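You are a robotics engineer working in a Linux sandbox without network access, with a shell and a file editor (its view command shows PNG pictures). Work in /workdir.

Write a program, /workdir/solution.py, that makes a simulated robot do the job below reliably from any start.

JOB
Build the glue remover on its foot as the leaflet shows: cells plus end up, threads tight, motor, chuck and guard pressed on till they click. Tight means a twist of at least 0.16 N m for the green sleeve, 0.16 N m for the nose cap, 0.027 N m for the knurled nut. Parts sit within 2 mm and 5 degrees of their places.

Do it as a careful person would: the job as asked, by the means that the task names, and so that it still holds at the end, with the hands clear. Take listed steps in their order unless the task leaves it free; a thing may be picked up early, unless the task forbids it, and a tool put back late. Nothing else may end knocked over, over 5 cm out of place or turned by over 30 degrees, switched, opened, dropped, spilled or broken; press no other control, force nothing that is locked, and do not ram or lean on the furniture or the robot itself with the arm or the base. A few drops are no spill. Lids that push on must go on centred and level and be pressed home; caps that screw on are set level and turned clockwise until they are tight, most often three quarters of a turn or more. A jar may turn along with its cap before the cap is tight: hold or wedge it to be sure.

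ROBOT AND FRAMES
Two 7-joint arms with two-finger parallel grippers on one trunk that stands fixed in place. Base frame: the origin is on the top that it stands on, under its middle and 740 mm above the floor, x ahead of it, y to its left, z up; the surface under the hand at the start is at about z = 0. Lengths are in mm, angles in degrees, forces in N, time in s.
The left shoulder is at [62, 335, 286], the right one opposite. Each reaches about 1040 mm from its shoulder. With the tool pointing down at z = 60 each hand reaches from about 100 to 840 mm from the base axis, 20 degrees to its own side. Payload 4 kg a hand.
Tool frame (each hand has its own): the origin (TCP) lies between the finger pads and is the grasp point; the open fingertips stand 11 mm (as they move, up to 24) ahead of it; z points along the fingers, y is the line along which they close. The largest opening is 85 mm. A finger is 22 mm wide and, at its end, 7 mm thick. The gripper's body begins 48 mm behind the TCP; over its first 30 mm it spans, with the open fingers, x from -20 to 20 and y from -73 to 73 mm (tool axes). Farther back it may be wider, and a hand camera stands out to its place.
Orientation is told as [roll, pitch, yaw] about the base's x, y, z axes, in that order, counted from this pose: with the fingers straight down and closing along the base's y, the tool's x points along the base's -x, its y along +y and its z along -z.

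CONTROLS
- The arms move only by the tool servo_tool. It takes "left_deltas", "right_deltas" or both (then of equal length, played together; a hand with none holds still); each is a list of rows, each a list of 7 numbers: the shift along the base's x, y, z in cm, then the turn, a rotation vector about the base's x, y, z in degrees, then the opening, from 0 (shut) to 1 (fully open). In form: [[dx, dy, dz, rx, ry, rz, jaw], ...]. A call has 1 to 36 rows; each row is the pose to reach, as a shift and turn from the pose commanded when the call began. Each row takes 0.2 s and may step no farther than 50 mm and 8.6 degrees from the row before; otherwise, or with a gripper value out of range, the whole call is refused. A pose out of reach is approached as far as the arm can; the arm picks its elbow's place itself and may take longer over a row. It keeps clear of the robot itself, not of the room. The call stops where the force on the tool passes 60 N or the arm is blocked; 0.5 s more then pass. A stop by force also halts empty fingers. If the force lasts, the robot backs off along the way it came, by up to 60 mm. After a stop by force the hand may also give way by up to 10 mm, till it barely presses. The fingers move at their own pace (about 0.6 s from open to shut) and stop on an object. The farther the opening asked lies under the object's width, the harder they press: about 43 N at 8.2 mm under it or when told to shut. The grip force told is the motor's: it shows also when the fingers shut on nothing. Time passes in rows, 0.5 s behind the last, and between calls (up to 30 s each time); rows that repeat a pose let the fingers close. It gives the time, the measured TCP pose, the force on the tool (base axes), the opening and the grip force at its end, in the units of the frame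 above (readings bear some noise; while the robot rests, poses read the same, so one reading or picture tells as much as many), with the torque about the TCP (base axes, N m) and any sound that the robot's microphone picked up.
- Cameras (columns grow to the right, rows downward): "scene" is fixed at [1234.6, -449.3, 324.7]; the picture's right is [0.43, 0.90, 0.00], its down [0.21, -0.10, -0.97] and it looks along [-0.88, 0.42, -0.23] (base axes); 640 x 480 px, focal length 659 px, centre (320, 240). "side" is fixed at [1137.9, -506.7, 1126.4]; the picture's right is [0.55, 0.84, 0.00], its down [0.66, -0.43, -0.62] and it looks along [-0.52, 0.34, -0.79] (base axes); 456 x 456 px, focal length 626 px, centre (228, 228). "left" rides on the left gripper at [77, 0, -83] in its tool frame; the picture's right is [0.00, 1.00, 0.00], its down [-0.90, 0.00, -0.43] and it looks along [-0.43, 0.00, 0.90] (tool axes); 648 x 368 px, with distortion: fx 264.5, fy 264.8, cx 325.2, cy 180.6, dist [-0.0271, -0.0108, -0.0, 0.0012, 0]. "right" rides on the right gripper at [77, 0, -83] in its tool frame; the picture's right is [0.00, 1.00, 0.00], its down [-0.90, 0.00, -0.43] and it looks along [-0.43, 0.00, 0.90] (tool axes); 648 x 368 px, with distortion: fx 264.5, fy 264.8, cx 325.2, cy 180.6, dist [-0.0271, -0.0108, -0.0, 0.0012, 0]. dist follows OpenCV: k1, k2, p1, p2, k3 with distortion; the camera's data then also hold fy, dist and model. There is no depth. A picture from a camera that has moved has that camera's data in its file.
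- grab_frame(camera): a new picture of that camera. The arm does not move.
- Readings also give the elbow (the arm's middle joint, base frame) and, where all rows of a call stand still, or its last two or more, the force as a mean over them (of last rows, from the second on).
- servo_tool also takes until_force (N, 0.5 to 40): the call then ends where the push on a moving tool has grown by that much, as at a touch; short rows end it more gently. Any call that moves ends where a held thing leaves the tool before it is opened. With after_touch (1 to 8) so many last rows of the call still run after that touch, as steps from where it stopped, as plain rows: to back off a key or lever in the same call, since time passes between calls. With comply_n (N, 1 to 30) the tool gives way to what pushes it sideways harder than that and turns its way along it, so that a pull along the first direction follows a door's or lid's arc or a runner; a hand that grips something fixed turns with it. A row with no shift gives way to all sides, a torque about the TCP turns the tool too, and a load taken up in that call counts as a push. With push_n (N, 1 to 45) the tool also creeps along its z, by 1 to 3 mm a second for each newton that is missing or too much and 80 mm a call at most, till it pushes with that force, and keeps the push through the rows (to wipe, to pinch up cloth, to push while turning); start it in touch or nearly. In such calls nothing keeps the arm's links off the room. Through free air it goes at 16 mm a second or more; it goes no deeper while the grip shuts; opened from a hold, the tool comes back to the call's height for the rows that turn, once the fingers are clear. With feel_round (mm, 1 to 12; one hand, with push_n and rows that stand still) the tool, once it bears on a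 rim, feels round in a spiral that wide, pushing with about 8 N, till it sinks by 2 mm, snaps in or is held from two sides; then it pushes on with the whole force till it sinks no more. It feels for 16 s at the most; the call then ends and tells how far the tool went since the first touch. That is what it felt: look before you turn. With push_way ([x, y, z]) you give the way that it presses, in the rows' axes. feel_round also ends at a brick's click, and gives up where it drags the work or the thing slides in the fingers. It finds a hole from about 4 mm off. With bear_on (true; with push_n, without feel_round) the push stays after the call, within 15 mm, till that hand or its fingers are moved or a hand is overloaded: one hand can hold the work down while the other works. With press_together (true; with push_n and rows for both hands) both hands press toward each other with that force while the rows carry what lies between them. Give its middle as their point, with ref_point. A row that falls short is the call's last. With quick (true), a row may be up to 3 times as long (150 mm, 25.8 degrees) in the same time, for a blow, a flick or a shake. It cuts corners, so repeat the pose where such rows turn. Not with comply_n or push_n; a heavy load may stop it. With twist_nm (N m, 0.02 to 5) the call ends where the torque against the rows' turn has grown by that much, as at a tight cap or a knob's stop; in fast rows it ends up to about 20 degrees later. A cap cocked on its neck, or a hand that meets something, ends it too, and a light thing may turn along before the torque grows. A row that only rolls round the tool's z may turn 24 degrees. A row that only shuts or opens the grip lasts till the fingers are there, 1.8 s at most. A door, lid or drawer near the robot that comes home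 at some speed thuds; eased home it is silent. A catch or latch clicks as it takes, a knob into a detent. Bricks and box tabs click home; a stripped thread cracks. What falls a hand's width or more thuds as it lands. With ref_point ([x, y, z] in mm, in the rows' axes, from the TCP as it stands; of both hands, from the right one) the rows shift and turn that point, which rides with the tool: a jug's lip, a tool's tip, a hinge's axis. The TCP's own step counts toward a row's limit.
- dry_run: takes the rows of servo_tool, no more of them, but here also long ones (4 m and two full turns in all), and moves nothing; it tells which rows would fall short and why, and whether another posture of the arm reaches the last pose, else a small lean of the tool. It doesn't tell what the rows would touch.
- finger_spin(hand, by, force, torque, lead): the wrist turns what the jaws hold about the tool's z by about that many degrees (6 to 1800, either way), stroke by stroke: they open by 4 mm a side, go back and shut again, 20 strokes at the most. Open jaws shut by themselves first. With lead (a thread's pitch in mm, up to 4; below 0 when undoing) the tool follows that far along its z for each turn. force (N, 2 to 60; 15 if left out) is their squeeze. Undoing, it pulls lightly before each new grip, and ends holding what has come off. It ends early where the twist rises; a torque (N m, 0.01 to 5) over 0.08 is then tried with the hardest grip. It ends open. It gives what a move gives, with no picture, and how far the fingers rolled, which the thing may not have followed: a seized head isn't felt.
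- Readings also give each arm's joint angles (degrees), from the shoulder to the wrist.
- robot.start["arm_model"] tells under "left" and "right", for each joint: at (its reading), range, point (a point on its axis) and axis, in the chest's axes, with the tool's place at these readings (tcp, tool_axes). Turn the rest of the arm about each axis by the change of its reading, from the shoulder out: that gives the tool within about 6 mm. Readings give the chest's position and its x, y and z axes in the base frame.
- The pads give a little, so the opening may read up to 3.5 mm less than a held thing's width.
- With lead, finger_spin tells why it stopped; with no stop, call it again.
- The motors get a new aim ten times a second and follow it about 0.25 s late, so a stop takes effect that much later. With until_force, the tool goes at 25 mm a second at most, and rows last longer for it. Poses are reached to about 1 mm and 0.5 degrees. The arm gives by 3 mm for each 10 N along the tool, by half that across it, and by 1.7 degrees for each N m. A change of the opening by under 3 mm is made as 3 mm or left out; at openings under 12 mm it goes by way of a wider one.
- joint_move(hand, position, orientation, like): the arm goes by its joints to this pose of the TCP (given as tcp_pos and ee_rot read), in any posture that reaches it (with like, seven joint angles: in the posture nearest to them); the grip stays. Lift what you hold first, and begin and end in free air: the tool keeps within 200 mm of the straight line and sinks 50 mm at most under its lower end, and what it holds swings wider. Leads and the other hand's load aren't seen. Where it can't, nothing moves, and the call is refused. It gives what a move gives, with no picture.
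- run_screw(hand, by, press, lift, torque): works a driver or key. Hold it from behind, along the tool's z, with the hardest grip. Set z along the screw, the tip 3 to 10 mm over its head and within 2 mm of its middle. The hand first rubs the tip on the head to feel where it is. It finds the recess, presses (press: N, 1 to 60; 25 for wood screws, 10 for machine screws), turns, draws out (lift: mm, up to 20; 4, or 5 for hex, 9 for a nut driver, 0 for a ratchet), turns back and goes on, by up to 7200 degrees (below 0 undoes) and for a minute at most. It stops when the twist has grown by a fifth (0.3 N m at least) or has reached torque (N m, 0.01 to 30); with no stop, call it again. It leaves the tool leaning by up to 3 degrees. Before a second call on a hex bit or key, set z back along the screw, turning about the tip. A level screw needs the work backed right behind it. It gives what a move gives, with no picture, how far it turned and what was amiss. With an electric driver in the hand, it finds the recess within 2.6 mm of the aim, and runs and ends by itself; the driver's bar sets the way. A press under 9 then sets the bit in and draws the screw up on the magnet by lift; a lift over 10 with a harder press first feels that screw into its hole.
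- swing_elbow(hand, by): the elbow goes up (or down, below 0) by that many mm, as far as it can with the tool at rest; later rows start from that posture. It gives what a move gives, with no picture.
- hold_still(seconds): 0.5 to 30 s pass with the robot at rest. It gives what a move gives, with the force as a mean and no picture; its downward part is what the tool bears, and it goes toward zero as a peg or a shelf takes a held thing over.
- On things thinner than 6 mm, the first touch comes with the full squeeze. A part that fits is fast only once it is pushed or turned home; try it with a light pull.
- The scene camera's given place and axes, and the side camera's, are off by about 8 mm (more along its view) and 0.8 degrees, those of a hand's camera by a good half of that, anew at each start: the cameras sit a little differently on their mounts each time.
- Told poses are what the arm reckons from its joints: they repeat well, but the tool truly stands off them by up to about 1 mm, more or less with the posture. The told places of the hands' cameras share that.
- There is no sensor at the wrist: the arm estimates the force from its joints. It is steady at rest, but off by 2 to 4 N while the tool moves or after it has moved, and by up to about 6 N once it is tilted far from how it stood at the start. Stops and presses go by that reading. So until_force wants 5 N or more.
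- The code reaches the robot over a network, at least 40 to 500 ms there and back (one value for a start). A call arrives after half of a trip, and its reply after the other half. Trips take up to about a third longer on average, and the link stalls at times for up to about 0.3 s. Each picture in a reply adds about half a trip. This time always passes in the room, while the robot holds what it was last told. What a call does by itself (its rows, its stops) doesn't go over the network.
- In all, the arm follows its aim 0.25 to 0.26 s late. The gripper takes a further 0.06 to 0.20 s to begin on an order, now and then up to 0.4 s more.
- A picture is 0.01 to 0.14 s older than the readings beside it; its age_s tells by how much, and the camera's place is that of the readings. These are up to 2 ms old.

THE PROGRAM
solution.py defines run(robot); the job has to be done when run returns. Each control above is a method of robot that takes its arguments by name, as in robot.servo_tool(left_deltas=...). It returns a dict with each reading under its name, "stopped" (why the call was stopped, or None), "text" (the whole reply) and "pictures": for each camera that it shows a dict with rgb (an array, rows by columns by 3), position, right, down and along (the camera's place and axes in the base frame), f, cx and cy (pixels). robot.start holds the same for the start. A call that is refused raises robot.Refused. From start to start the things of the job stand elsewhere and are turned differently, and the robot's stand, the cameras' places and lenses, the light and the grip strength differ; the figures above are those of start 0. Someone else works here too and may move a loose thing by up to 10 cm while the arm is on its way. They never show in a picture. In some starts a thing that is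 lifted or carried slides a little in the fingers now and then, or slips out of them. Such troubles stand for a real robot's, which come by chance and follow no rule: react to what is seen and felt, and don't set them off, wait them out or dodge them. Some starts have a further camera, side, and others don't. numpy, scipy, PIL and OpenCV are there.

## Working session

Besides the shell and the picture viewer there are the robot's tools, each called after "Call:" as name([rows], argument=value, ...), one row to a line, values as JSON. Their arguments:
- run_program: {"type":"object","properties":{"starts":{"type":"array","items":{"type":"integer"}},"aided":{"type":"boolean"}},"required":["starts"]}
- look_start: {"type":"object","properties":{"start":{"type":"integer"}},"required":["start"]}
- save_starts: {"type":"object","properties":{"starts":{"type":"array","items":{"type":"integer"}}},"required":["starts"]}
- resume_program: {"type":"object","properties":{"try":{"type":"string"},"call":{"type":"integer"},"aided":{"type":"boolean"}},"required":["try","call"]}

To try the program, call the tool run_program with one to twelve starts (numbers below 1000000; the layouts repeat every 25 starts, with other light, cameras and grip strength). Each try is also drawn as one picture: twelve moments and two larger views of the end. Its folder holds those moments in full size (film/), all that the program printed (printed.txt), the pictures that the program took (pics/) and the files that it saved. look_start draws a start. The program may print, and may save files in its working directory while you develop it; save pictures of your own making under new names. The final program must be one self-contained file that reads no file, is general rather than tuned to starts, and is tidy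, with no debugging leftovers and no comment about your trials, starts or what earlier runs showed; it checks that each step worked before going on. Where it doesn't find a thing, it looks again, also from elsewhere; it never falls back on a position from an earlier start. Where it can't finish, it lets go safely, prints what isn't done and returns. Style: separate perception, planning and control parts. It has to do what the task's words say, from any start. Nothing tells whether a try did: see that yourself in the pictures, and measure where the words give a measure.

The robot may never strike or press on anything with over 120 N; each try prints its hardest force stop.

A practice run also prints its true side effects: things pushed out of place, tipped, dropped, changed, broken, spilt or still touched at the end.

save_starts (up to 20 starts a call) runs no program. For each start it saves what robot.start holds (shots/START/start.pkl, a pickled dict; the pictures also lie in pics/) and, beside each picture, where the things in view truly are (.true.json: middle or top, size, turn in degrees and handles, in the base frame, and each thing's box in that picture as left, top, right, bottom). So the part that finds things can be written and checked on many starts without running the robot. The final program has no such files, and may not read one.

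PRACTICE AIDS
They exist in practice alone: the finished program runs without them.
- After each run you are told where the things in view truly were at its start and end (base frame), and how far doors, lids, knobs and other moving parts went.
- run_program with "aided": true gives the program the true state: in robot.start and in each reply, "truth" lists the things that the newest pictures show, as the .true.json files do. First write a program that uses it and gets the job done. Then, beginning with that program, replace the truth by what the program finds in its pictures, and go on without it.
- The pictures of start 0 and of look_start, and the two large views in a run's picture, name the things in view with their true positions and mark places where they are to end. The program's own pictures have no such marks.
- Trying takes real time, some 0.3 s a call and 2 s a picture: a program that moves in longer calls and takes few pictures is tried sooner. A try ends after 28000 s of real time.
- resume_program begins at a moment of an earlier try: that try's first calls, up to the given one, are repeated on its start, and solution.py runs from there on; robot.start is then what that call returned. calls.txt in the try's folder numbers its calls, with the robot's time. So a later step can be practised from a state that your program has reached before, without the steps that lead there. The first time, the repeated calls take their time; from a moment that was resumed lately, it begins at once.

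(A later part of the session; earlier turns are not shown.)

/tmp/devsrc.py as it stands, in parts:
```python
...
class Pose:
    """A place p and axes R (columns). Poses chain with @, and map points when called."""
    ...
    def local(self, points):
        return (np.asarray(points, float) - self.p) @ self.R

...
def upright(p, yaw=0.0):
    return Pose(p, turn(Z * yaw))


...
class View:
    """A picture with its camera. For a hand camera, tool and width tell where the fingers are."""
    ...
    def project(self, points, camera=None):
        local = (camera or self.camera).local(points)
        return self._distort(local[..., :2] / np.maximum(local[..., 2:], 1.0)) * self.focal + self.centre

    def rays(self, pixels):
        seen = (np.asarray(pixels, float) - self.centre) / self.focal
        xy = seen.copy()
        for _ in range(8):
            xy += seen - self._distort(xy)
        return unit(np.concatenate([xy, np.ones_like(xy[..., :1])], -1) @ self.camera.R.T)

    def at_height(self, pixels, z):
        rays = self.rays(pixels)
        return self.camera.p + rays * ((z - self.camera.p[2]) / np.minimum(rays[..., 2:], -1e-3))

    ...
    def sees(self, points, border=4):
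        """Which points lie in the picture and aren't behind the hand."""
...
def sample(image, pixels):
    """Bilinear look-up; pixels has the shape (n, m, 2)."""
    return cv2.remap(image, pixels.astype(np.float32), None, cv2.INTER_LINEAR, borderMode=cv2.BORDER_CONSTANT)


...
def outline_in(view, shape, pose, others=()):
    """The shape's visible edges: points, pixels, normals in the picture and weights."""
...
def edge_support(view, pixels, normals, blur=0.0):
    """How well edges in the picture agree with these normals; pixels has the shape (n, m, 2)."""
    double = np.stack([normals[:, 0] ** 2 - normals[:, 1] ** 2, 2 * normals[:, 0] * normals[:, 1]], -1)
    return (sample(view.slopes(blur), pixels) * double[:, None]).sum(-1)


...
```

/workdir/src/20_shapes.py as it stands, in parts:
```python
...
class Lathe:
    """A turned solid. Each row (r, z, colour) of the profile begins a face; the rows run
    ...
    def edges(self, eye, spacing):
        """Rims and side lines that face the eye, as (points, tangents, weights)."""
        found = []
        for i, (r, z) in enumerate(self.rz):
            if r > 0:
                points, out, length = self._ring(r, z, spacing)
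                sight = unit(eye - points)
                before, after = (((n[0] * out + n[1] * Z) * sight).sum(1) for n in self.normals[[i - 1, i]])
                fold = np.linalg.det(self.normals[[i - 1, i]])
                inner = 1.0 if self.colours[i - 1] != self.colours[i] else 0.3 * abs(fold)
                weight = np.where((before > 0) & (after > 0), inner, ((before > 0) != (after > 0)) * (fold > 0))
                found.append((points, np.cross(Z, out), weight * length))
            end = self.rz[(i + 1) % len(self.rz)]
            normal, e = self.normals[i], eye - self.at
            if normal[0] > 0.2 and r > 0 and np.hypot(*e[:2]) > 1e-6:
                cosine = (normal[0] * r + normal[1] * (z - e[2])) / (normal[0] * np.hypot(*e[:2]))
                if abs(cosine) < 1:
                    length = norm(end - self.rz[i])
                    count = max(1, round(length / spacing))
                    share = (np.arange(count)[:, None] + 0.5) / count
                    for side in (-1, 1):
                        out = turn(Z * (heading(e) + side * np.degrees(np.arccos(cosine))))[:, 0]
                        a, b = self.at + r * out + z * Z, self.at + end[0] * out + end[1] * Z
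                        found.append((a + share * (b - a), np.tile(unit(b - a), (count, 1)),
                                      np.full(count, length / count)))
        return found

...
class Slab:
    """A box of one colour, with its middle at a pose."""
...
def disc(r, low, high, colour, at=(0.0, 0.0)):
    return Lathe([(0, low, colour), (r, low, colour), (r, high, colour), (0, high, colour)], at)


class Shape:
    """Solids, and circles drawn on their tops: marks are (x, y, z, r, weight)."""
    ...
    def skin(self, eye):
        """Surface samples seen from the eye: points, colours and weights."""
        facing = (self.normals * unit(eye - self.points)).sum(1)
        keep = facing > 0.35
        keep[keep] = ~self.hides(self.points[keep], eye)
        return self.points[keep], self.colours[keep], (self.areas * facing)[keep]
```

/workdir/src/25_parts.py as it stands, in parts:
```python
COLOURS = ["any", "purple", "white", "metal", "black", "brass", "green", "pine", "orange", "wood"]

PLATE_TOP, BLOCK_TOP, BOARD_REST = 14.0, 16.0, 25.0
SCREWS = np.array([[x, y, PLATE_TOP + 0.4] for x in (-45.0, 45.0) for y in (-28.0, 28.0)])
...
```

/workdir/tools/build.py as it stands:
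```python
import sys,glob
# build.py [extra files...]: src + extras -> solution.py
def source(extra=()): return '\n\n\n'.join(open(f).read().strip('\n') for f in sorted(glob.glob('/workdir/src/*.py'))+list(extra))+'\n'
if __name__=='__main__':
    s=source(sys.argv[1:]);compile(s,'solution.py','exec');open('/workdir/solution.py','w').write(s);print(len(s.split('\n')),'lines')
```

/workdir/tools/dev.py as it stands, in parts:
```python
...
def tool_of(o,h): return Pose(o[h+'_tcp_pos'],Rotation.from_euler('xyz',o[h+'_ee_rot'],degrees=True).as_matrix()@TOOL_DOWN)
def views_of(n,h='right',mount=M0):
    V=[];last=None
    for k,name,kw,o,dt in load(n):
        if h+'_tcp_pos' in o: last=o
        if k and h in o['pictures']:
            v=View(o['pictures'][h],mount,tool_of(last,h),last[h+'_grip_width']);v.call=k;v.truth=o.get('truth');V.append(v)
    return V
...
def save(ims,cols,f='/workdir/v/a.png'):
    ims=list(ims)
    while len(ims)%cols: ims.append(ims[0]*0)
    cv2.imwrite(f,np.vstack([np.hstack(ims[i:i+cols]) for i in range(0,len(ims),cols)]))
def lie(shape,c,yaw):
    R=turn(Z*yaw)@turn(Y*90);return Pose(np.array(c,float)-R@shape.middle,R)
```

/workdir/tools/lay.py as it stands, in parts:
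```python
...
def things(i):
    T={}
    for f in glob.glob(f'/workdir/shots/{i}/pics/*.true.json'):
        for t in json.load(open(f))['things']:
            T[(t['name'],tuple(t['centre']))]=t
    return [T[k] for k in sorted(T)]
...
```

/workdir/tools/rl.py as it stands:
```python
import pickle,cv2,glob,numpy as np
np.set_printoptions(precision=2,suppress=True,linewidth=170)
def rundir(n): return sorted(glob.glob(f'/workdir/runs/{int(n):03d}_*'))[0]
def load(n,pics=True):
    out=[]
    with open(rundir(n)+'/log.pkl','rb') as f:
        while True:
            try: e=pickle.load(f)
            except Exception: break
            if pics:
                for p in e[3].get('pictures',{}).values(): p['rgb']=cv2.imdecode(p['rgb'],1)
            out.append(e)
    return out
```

View /workdir/v/a.png

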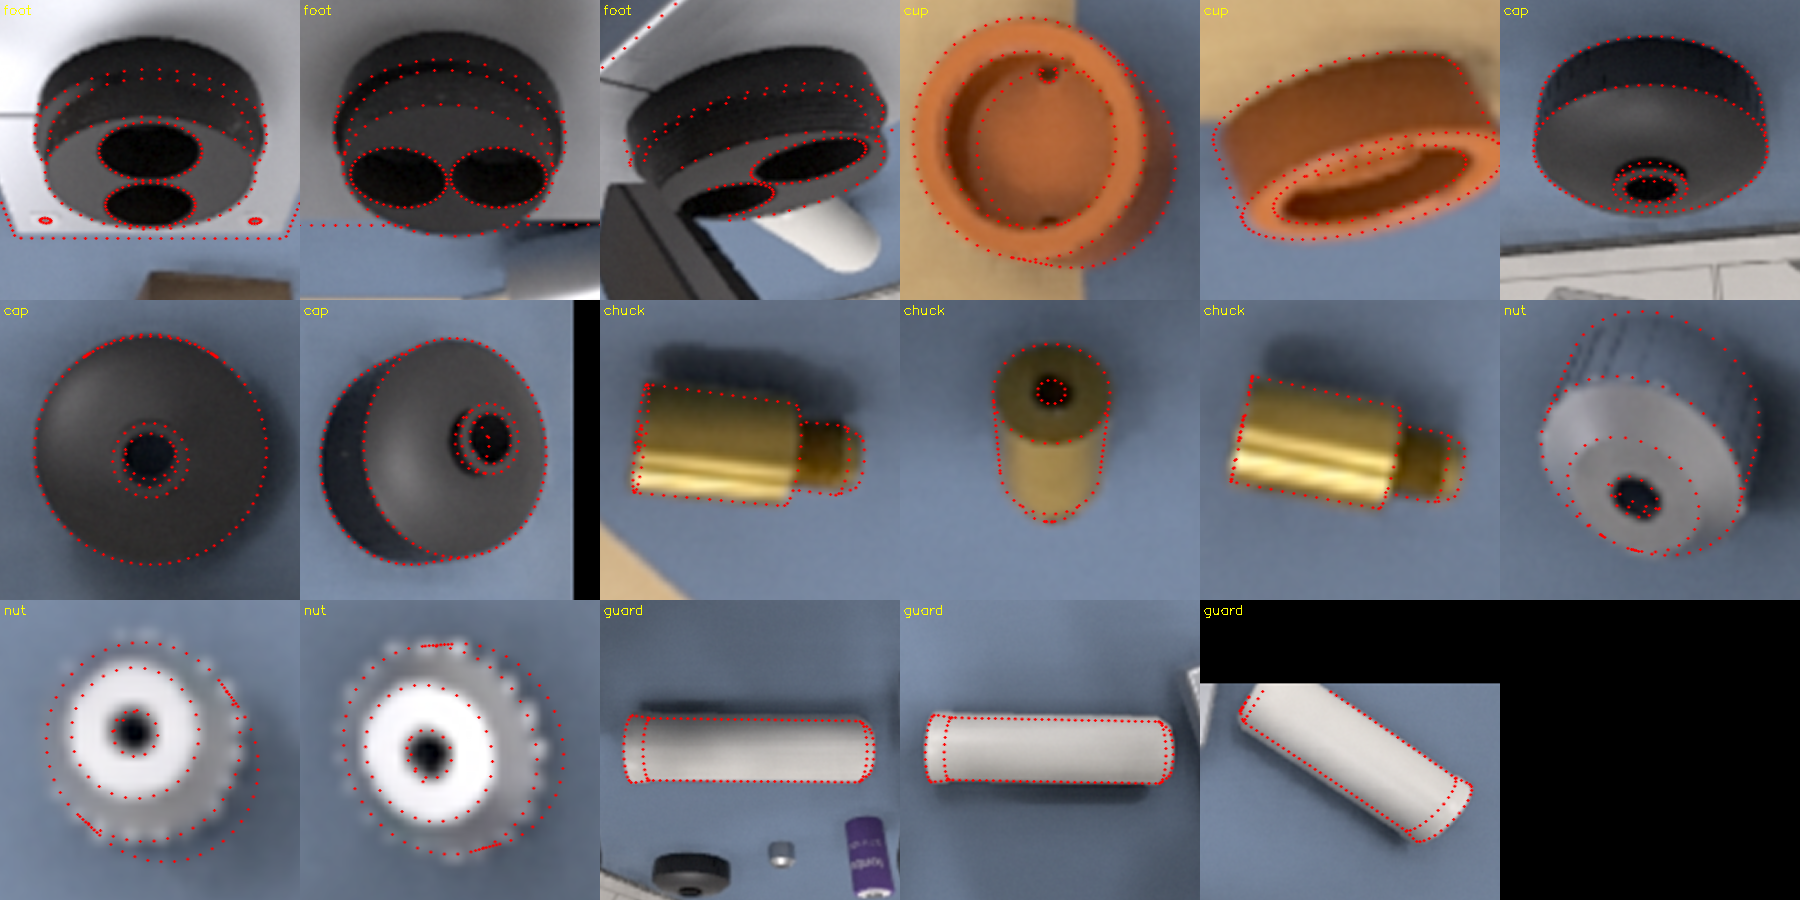

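```bash
cd /workdir
python3 - <<'E'
s=open('src/25_parts.py').read()
a=s.index('PLATE_TOP, BLOCK')
s=s[:a]+'''PLATE_TOP, BLOCK_TOP, BOARD_REST = 13.3, 16.0, 25.0
SCREWS = np.array([[x, y, PLATE_TOP + 0.4] for x in (-45.25, 45.25) for y in (-28.15, 28.15)])
POCKET_OFFSET, PIN_OFFSET = 9.7, 13.0

FOOT = Shape(
    [Slab((110, 76, PLATE_TOP), Pose(Z * PLATE_TOP / 2), "metal"),
     Lathe([(0, 13.3, "any"), (23, 13.3, "black"), (23, 21, "black"), (20.2, 21, "black"),
            (20.2, 29.2, "black"), (0, 29.2, "black")])],
    [(*screw, 1.55, 3.0) for screw in SCREWS] + [(side * POCKET_OFFSET, 0, 29.3, 9.3, 0.5) for side in (-1, 1)], 3.0)
CELL = Shape(
    [Lathe([(0, 0, "metal"), (8.85, 0, "purple"), (8.85, 33.9, "purple"), (7.0, 33.9, "white"), (3.45, 33.9, "metal"),
            (3.45, 35, "metal"), (0, 35, "metal")])], spacing=1.6)
BRIDGE = Shape(
    [disc(19.7, 0, 8, "white")] + [disc(1.2, 8, 16, "brass", (0, side * PIN_OFFSET)) for side in (-1, 1)]
    + [Slab((28, 5, 0.2), Pose(Z * 8.1), "brass")])
BOARD = Shape(
    [disc(19.5, 0, 1.6, "pine")],
    [(0, side * PIN_OFFSET, 1.6, r, 1.5) for side in (-1, 1) for r in (1.63, 3.46)]
    + [(side * 9, 0, 4.2, 3.0, 1.0) for side in (-1, 1)])
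CUP = Shape(
    [Lathe([(0, 0, "orange"), (19.3, 0, "orange"), (19.3, 15, "orange"), (14.2, 15, "orange"),
            (14.2, 5, "orange"), (0, 5, "orange")])],
    [(0, side * PIN_OFFSET, 5, 1.55, 2.0) for side in (-1, 1)])
MOTOR = Shape(
    [Lathe([(0, 0, "black"), (13.5, 0, "black"), (13.85, 3.6, "metal"), (13.85, 37.4, "metal"), (5, 38, "metal"),
            (5, 40.8, "metal"), (1.4, 40.8, "metal"), (1.4, 56.7, "metal"), (0, 56.7, "metal")])])
SLEEVE = Shape(
    [Lathe([(21, 0, "green"), (23.05, 0, "green"), (23.05, 72, "green"), (21.8, 72, "green"), (21.7, 78, "green"),
            (20.3, 78, "green")])], spacing=3.0)
CAP = Shape(
    [Lathe([(22, 0, "black"), (24, 0, "black"), (24, 11.6, "black"), (7.4, 16.3, "black"), (7.4, 18.8, "black"),
            (5.35, 18.8, "black"), (5.35, 13, "black"), (22, 8, "black")])])
CHUCK = Shape(
    [Lathe([(1.5, 0, "brass"), (5.75, 0, "brass"), (5.75, 16, "brass"), (3.8, 16, "brass"), (3.8, 22, "brass"),
            (2.9, 24, "brass"), (1.6, 24, "brass")])], spacing=1.2)
ROD = Shape([disc(1.5, 0, 50, "metal")], spacing=1.5)
NUT = Shape(
    [Lathe([(4.2, 0, "metal"), (7.05, 0, "metal"), (7.05, 8.9, "metal"), (4.5, 11.9, "metal"), (1.6, 11.9, "black"),
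            (1.6, 8, "black"), (4.2, 7, "black")])], spacing=1.0)
GUARD = Shape(
    [Lathe([(7.5, 0, "white"), (10.1, 0, "white"), (9.3, 5, "white"), (9.25, 67.7, "white"), (7.3, 70, "white"),
            (0, 70, "white"), (0, 68, "white"), (7.5, 68, "white")])])
BLOCK = Shape([Slab((220, 56, BLOCK_TOP), Pose(Z * BLOCK_TOP / 2), "wood")], spacing=5.0)
'''
open('src/25_parts.py','w').write(s)
s=open('src/20_shapes.py').read()
s=s.replace("""(before > 0) != (after > 0)) * (fold > 0))""","""(before > 0) != (after > 0)) * (fold > 0))""")
open('src/20_shapes.py','w').write(s)
E
cat >> tools/dev.py <<'E'
SH={'purple cell':'CELL','contact bridge':'BRIDGE','round board':'BOARD','motor cup':'CUP','steel rod':'ROD','silver motor':'MOTOR','green sleeve':'SLEEVE','nose cap':'CAP','brass chuck':'CHUCK','knurled nut':'NUT','rod guard':'GUARD','parts block':'BLOCK'}
def true_pose(t):
    s=globals()[SH[t['name']]]
    if t['tilt']>45: return s,lie(s,t['centre'],t['yaw']-(90 if t['name']=='rod guard' else 0))
    return s,upright([*t['centre'][:2],t['foot_top_z'][0]],t['yaw'])
def start_of(i):
    import pickle;return pickle.load(open(f'/workdir/shots/{i}/start.pkl','rb'))
def start_views(s):
    return {c:View(p,None,*((tool_of(s,c),85.) if c in('left','right') else ())) for c,p in s['pictures'].items()}
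E
cat > /tmp/a.py <<'E'
exec(open('/workdir/tools/dev.py').read())
import lay
D={}
W=[]
for i in range(25):
    s=start_of(i)
    for c,v in start_views(s).items():
        if c not in('left','right'):continue
        items=[true_pose(t) for t in lay.things(i) if t['name']!='leaflet']
        g=np.stack(np.meshgrid(np.arange(-9,10.),np.arange(-9,10.)),-1).reshape(-1,2);tot=0
        for sh,po in items:
            _,u,n,w=outline_in(v,sh,po)
            if len(u): tot=tot+w@edge_support(v,u[:,None]+g,n,0.8)/(w.sum()+20)
        d=g[np.argmax(tot)]
        lg=np.log(cv2.GaussianBlur(v.rgb,(0,0),.7)+4);F=np.dstack([lg[...,0]-lg[...,1],lg[...,2]-lg[...,1],lg.mean(2)])
        m=(F[...,1]-F[...,0]>.3)&(F[...,2]>3.8);mat=np.median(F[m],0)
        m=(F[...,1]-F[...,0]<-.4)&(F[...,2]>4.3);wood=np.median(F[m],0) if m.sum()>500 else np.full(3,np.nan)
        W.append([*mat,*(wood-mat)])
        if m.sum()>500: D.setdefault('table',[]).append(F[m][::500]-mat)
        D.setdefault('mat',[]).append(F[(F[...,1]-F[...,0]-mat[1]+mat[0]>-.15)&(F[...,2]>3.3)][::500]-mat)
        for (sh,po),t in zip(items,[t for t in lay.things(i) if t['name']!='leaflet']):
            p,col,w=sh.skin(po.local(v.camera.p));p=po(p);k=v.sees(p)&((po.R@(sh.normals[0]))[2]<9)
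            if k.sum()<10: continue
            f=sample(F,(v.project(p[k])+d)[None])[0]-mat
            for cc in set(col[k]): D.setdefault(SH[t['name']]+':'+COLOURS[cc],[]).append(f[col[k]==cc][::3])
W=np.array(W);print(np.nanpercentile(W,[0,10,50,90,100],axis=0))
tiles=[]
for k in sorted(D):
    x=np.vstack(D[k]);print(k.ljust(14),len(x),*np.percentile(x,[10,50,90],axis=0).T)
    H=np.histogram2d(-x[:,1],x[:,0],bins=100,range=[[-1,2.5],[-1.5,2]])[0];H=(255-255*(H/H.max())**.4).astype(np.uint8)
    im=cv2.cvtColor(cv2.resize(H,(280,280),interpolation=0),8)
    for g in np.arange(-1,2.6,.5): im[:,int((g+1.5)*80)%280,0]=128;im[int((g+1)*80)%280,:,0]=128
    cv2.putText(im,k,(3,14),0,.5,(0,0,255));cv2.circle(im,(120,80),2,(0,0,255),-1);tiles.append(im)
save([t for t,k in zip(tiles,sorted(D)) if k not in('CELL:metal','NUT:black','ROD:metal','BRIDGE:brass','CELL:white')],5)
E
python3 /tmp/a.py
```

```text
[[-0.29  0.15  4.07  0.36 -0.66  0.18]
 [-0.24  0.16  4.51  0.37 -0.64  0.24]
 [-0.21  0.2   4.63  0.38 -0.61  0.34]
 [-0.15  0.25  4.85  0.38 -0.59  0.38]
 [-0.14  0.27  4.98  0.4  -0.57  0.41]]
BLOCK:wood     2395 [0.13 0.4  0.45] [-0.56 -0.49 -0.34] [-0.59  0.12  0.31]
BOARD:pine     2577 [-0.28  0.01  0.17] [-0.51 -0.4  -0.26] [-0.62 -0.26  0.22]
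BRIDGE:brass   755 [0.2  0.24 0.32] [-0.61 -0.36 -0.28] [0.07 0.4  0.58]
BRIDGE:white   2429 [0.16 0.22 0.3 ] [-0.51 -0.31 -0.21] [0.01 0.48 0.65]
CAP:black      4730 [0.05 0.18 0.31] [-0.39 -0.19 -0.04] [-1.31 -0.81 -0.42]
CELL:metal     581 [0.18 0.19 0.22] [-0.22 -0.2  -0.15] [0.18 0.44 0.69]
CELL:purple    2358 [0.15 0.31 0.47] [-0.12  0.27  0.51] [-0.9  -0.55  0.22]
CELL:white     627 [0.18 0.21 0.26] [-0.22 -0.16 -0.03] [0.11 0.46 0.63]
CHUCK:brass    1368 [0.04 0.27 0.39] [-0.94 -0.55 -0.05] [-0.57 -0.18  0.21]
CUP:orange     1932 [0.57 0.82 0.94] [-1.06 -0.77 -0.35] [-0.92 -0.33 -0.02]
GUARD:white    3100 [0.15 0.19 0.22] [-0.27 -0.23 -0.18] [-0.05  0.49  0.67]
MOTOR:black    368 [-0.    0.13  0.39] [-0.59 -0.12  0.  ] [-1.63 -0.86 -0.04]
MOTOR:metal    2422 [0.05 0.16 0.22] [-0.23 -0.17 -0.03] [-0.36  0.09  0.56]
NUT:black      152 [0.14 0.18 0.21] [-0.23 -0.19 -0.15] [0.01 0.31 0.71]
NUT:metal      2006 [0.01 0.15 0.3 ] [-0.36 -0.16 -0.  ] [-0.44  0.06  0.47]
ROD:metal      752 [0.09 0.38 0.44] [-0.53 -0.45 -0.06] [-0.08  0.09  0.27]
SLEEVE:green   2211 [-0.85 -0.66 -0.04] [-0.99 -0.88 -0.48] [-0.85 -0.34 -0.05]
mat            6541 [-0.01  0.    0.02] [-0.02 -0.    0.01] [-0.19  0.    0.1 ]
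table          4704 [0.36 0.37 0.39] [-0.64 -0.61 -0.56] [0.22 0.34 0.42]
```

View /workdir/v/a.png

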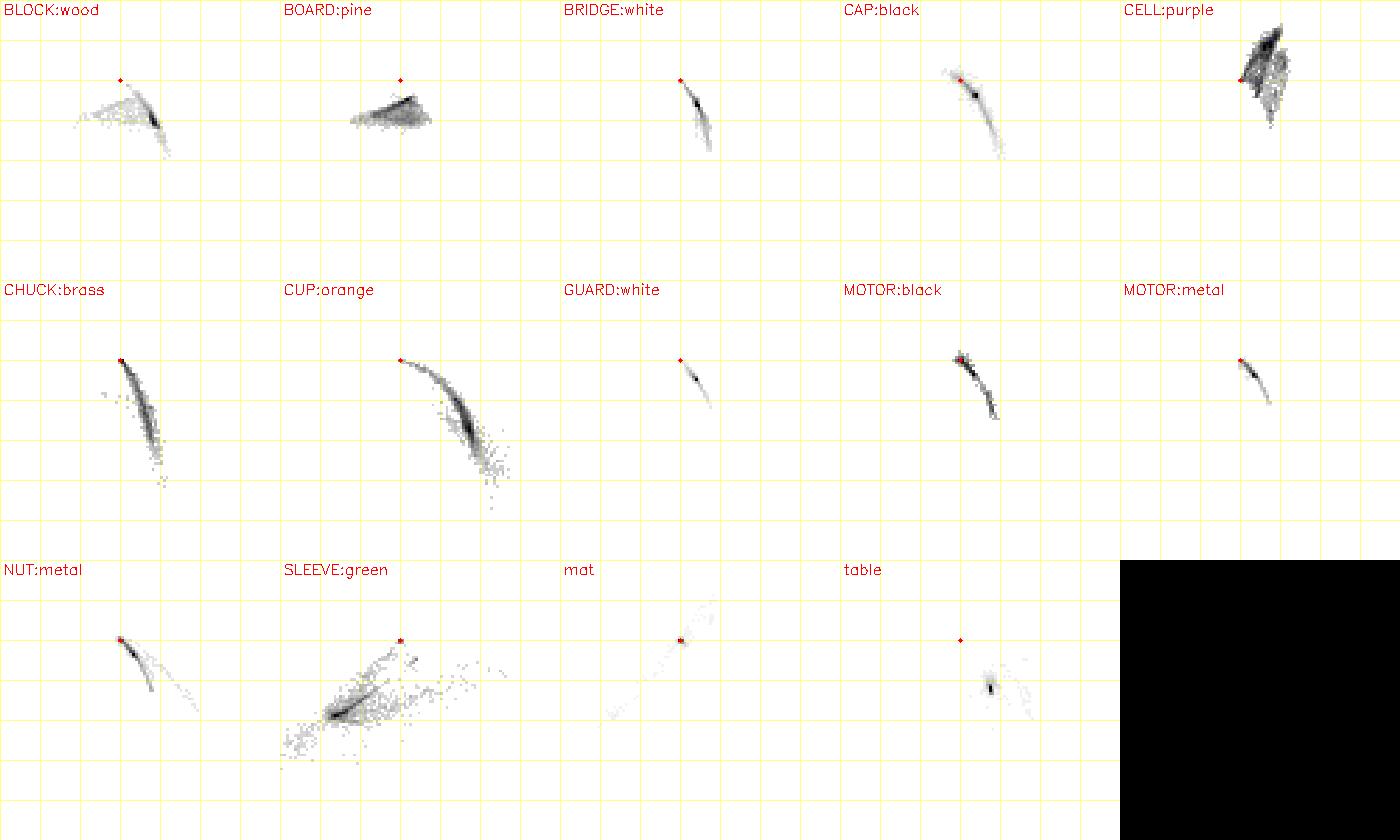

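```bash
cd /workdir
cat > /tmp/a.py <<'E'
exec(open('/workdir/tools/dev.py').read())
V=views_of(6)
def tri(obs):
    A=0;b=0
    for v,u in obs:
        d=v.rays(u);M=np.eye(3)-np.outer(d,d);A=A+M;b=b+M@v.camera.p
    return np.linalg.solve(A,b)
k=1/.95
print(tri([(V[0],[47*k,163*k]),(V[1],[(897-616)*k,185*k])]))
def onplane(v,u):
    d=v.rays(u);return v.camera.p-d*v.camera.p[1]/d[1]
print(onplane(V[0],[47*k,163*k]),onplane(V[0],[360*k,181*k]),onplane(V[1],[(832-616)*k,182*k]),onplane(V[1],[(897-616)*k,185*k]))
print(V[0].at_height(np.array([343*k,110*k]),0))
l=views_of(6,'left',None)[0];print(l.at_height(np.array([[(1597-1232)*k,20*k],[(1581-1232)*k,330*k]]),0))
print('leaflet L0')
s=start_of(0);v=start_views(s)
for nm,a,b in(('topleft',(458.4,119),(320,33)),('botleft',(389.4,260.4),(261,148)),('botright',(564,331.6),(375,252))):
    print(nm,tri([(v['scene'],a),(v['side'],b)]))
for u in[(1463,74),(1538,91),(1553,330),(1493,238),(1559,68),(1563,233)]:
    u=np.array([(u[0]-1232)*k,u[1]*k]);print(l.at_height(u,0),l.at_height(u,265))
E
python3 /tmp/a.py
```

```text
[-149.95   -4.07  731.8 ]
[-165.44    0.    741.59] [-30.04   0.   117.95] [-112.1     0.    872.22] [-164.91   -0.    734.69]
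[-297.32  414.52    0.  ]
[[ 132.27  444.69    0.  ]
 [1078.42  454.51    0.  ]]
leaflet L0
topleft [208.42 343.69 263.83]
botleft [241.55 172.62  13.8 ]
botright [636.76 200.96   8.14]
[217.34 183.89   0.  ] [193.82 260.02 265.  ]
[255.63 331.95   0.  ] [213.01 334.22 265.  ]
[1073.34  354.67    0.  ] [622.79 345.6  265.  ]
[639.93 194.1    0.  ] [405.6  265.14 265.  ]
[213.07 374.87   0.  ] [191.68 355.73 265.  ]
[629.35 386.09   0.  ] [400.29 361.35 265.  ]
```

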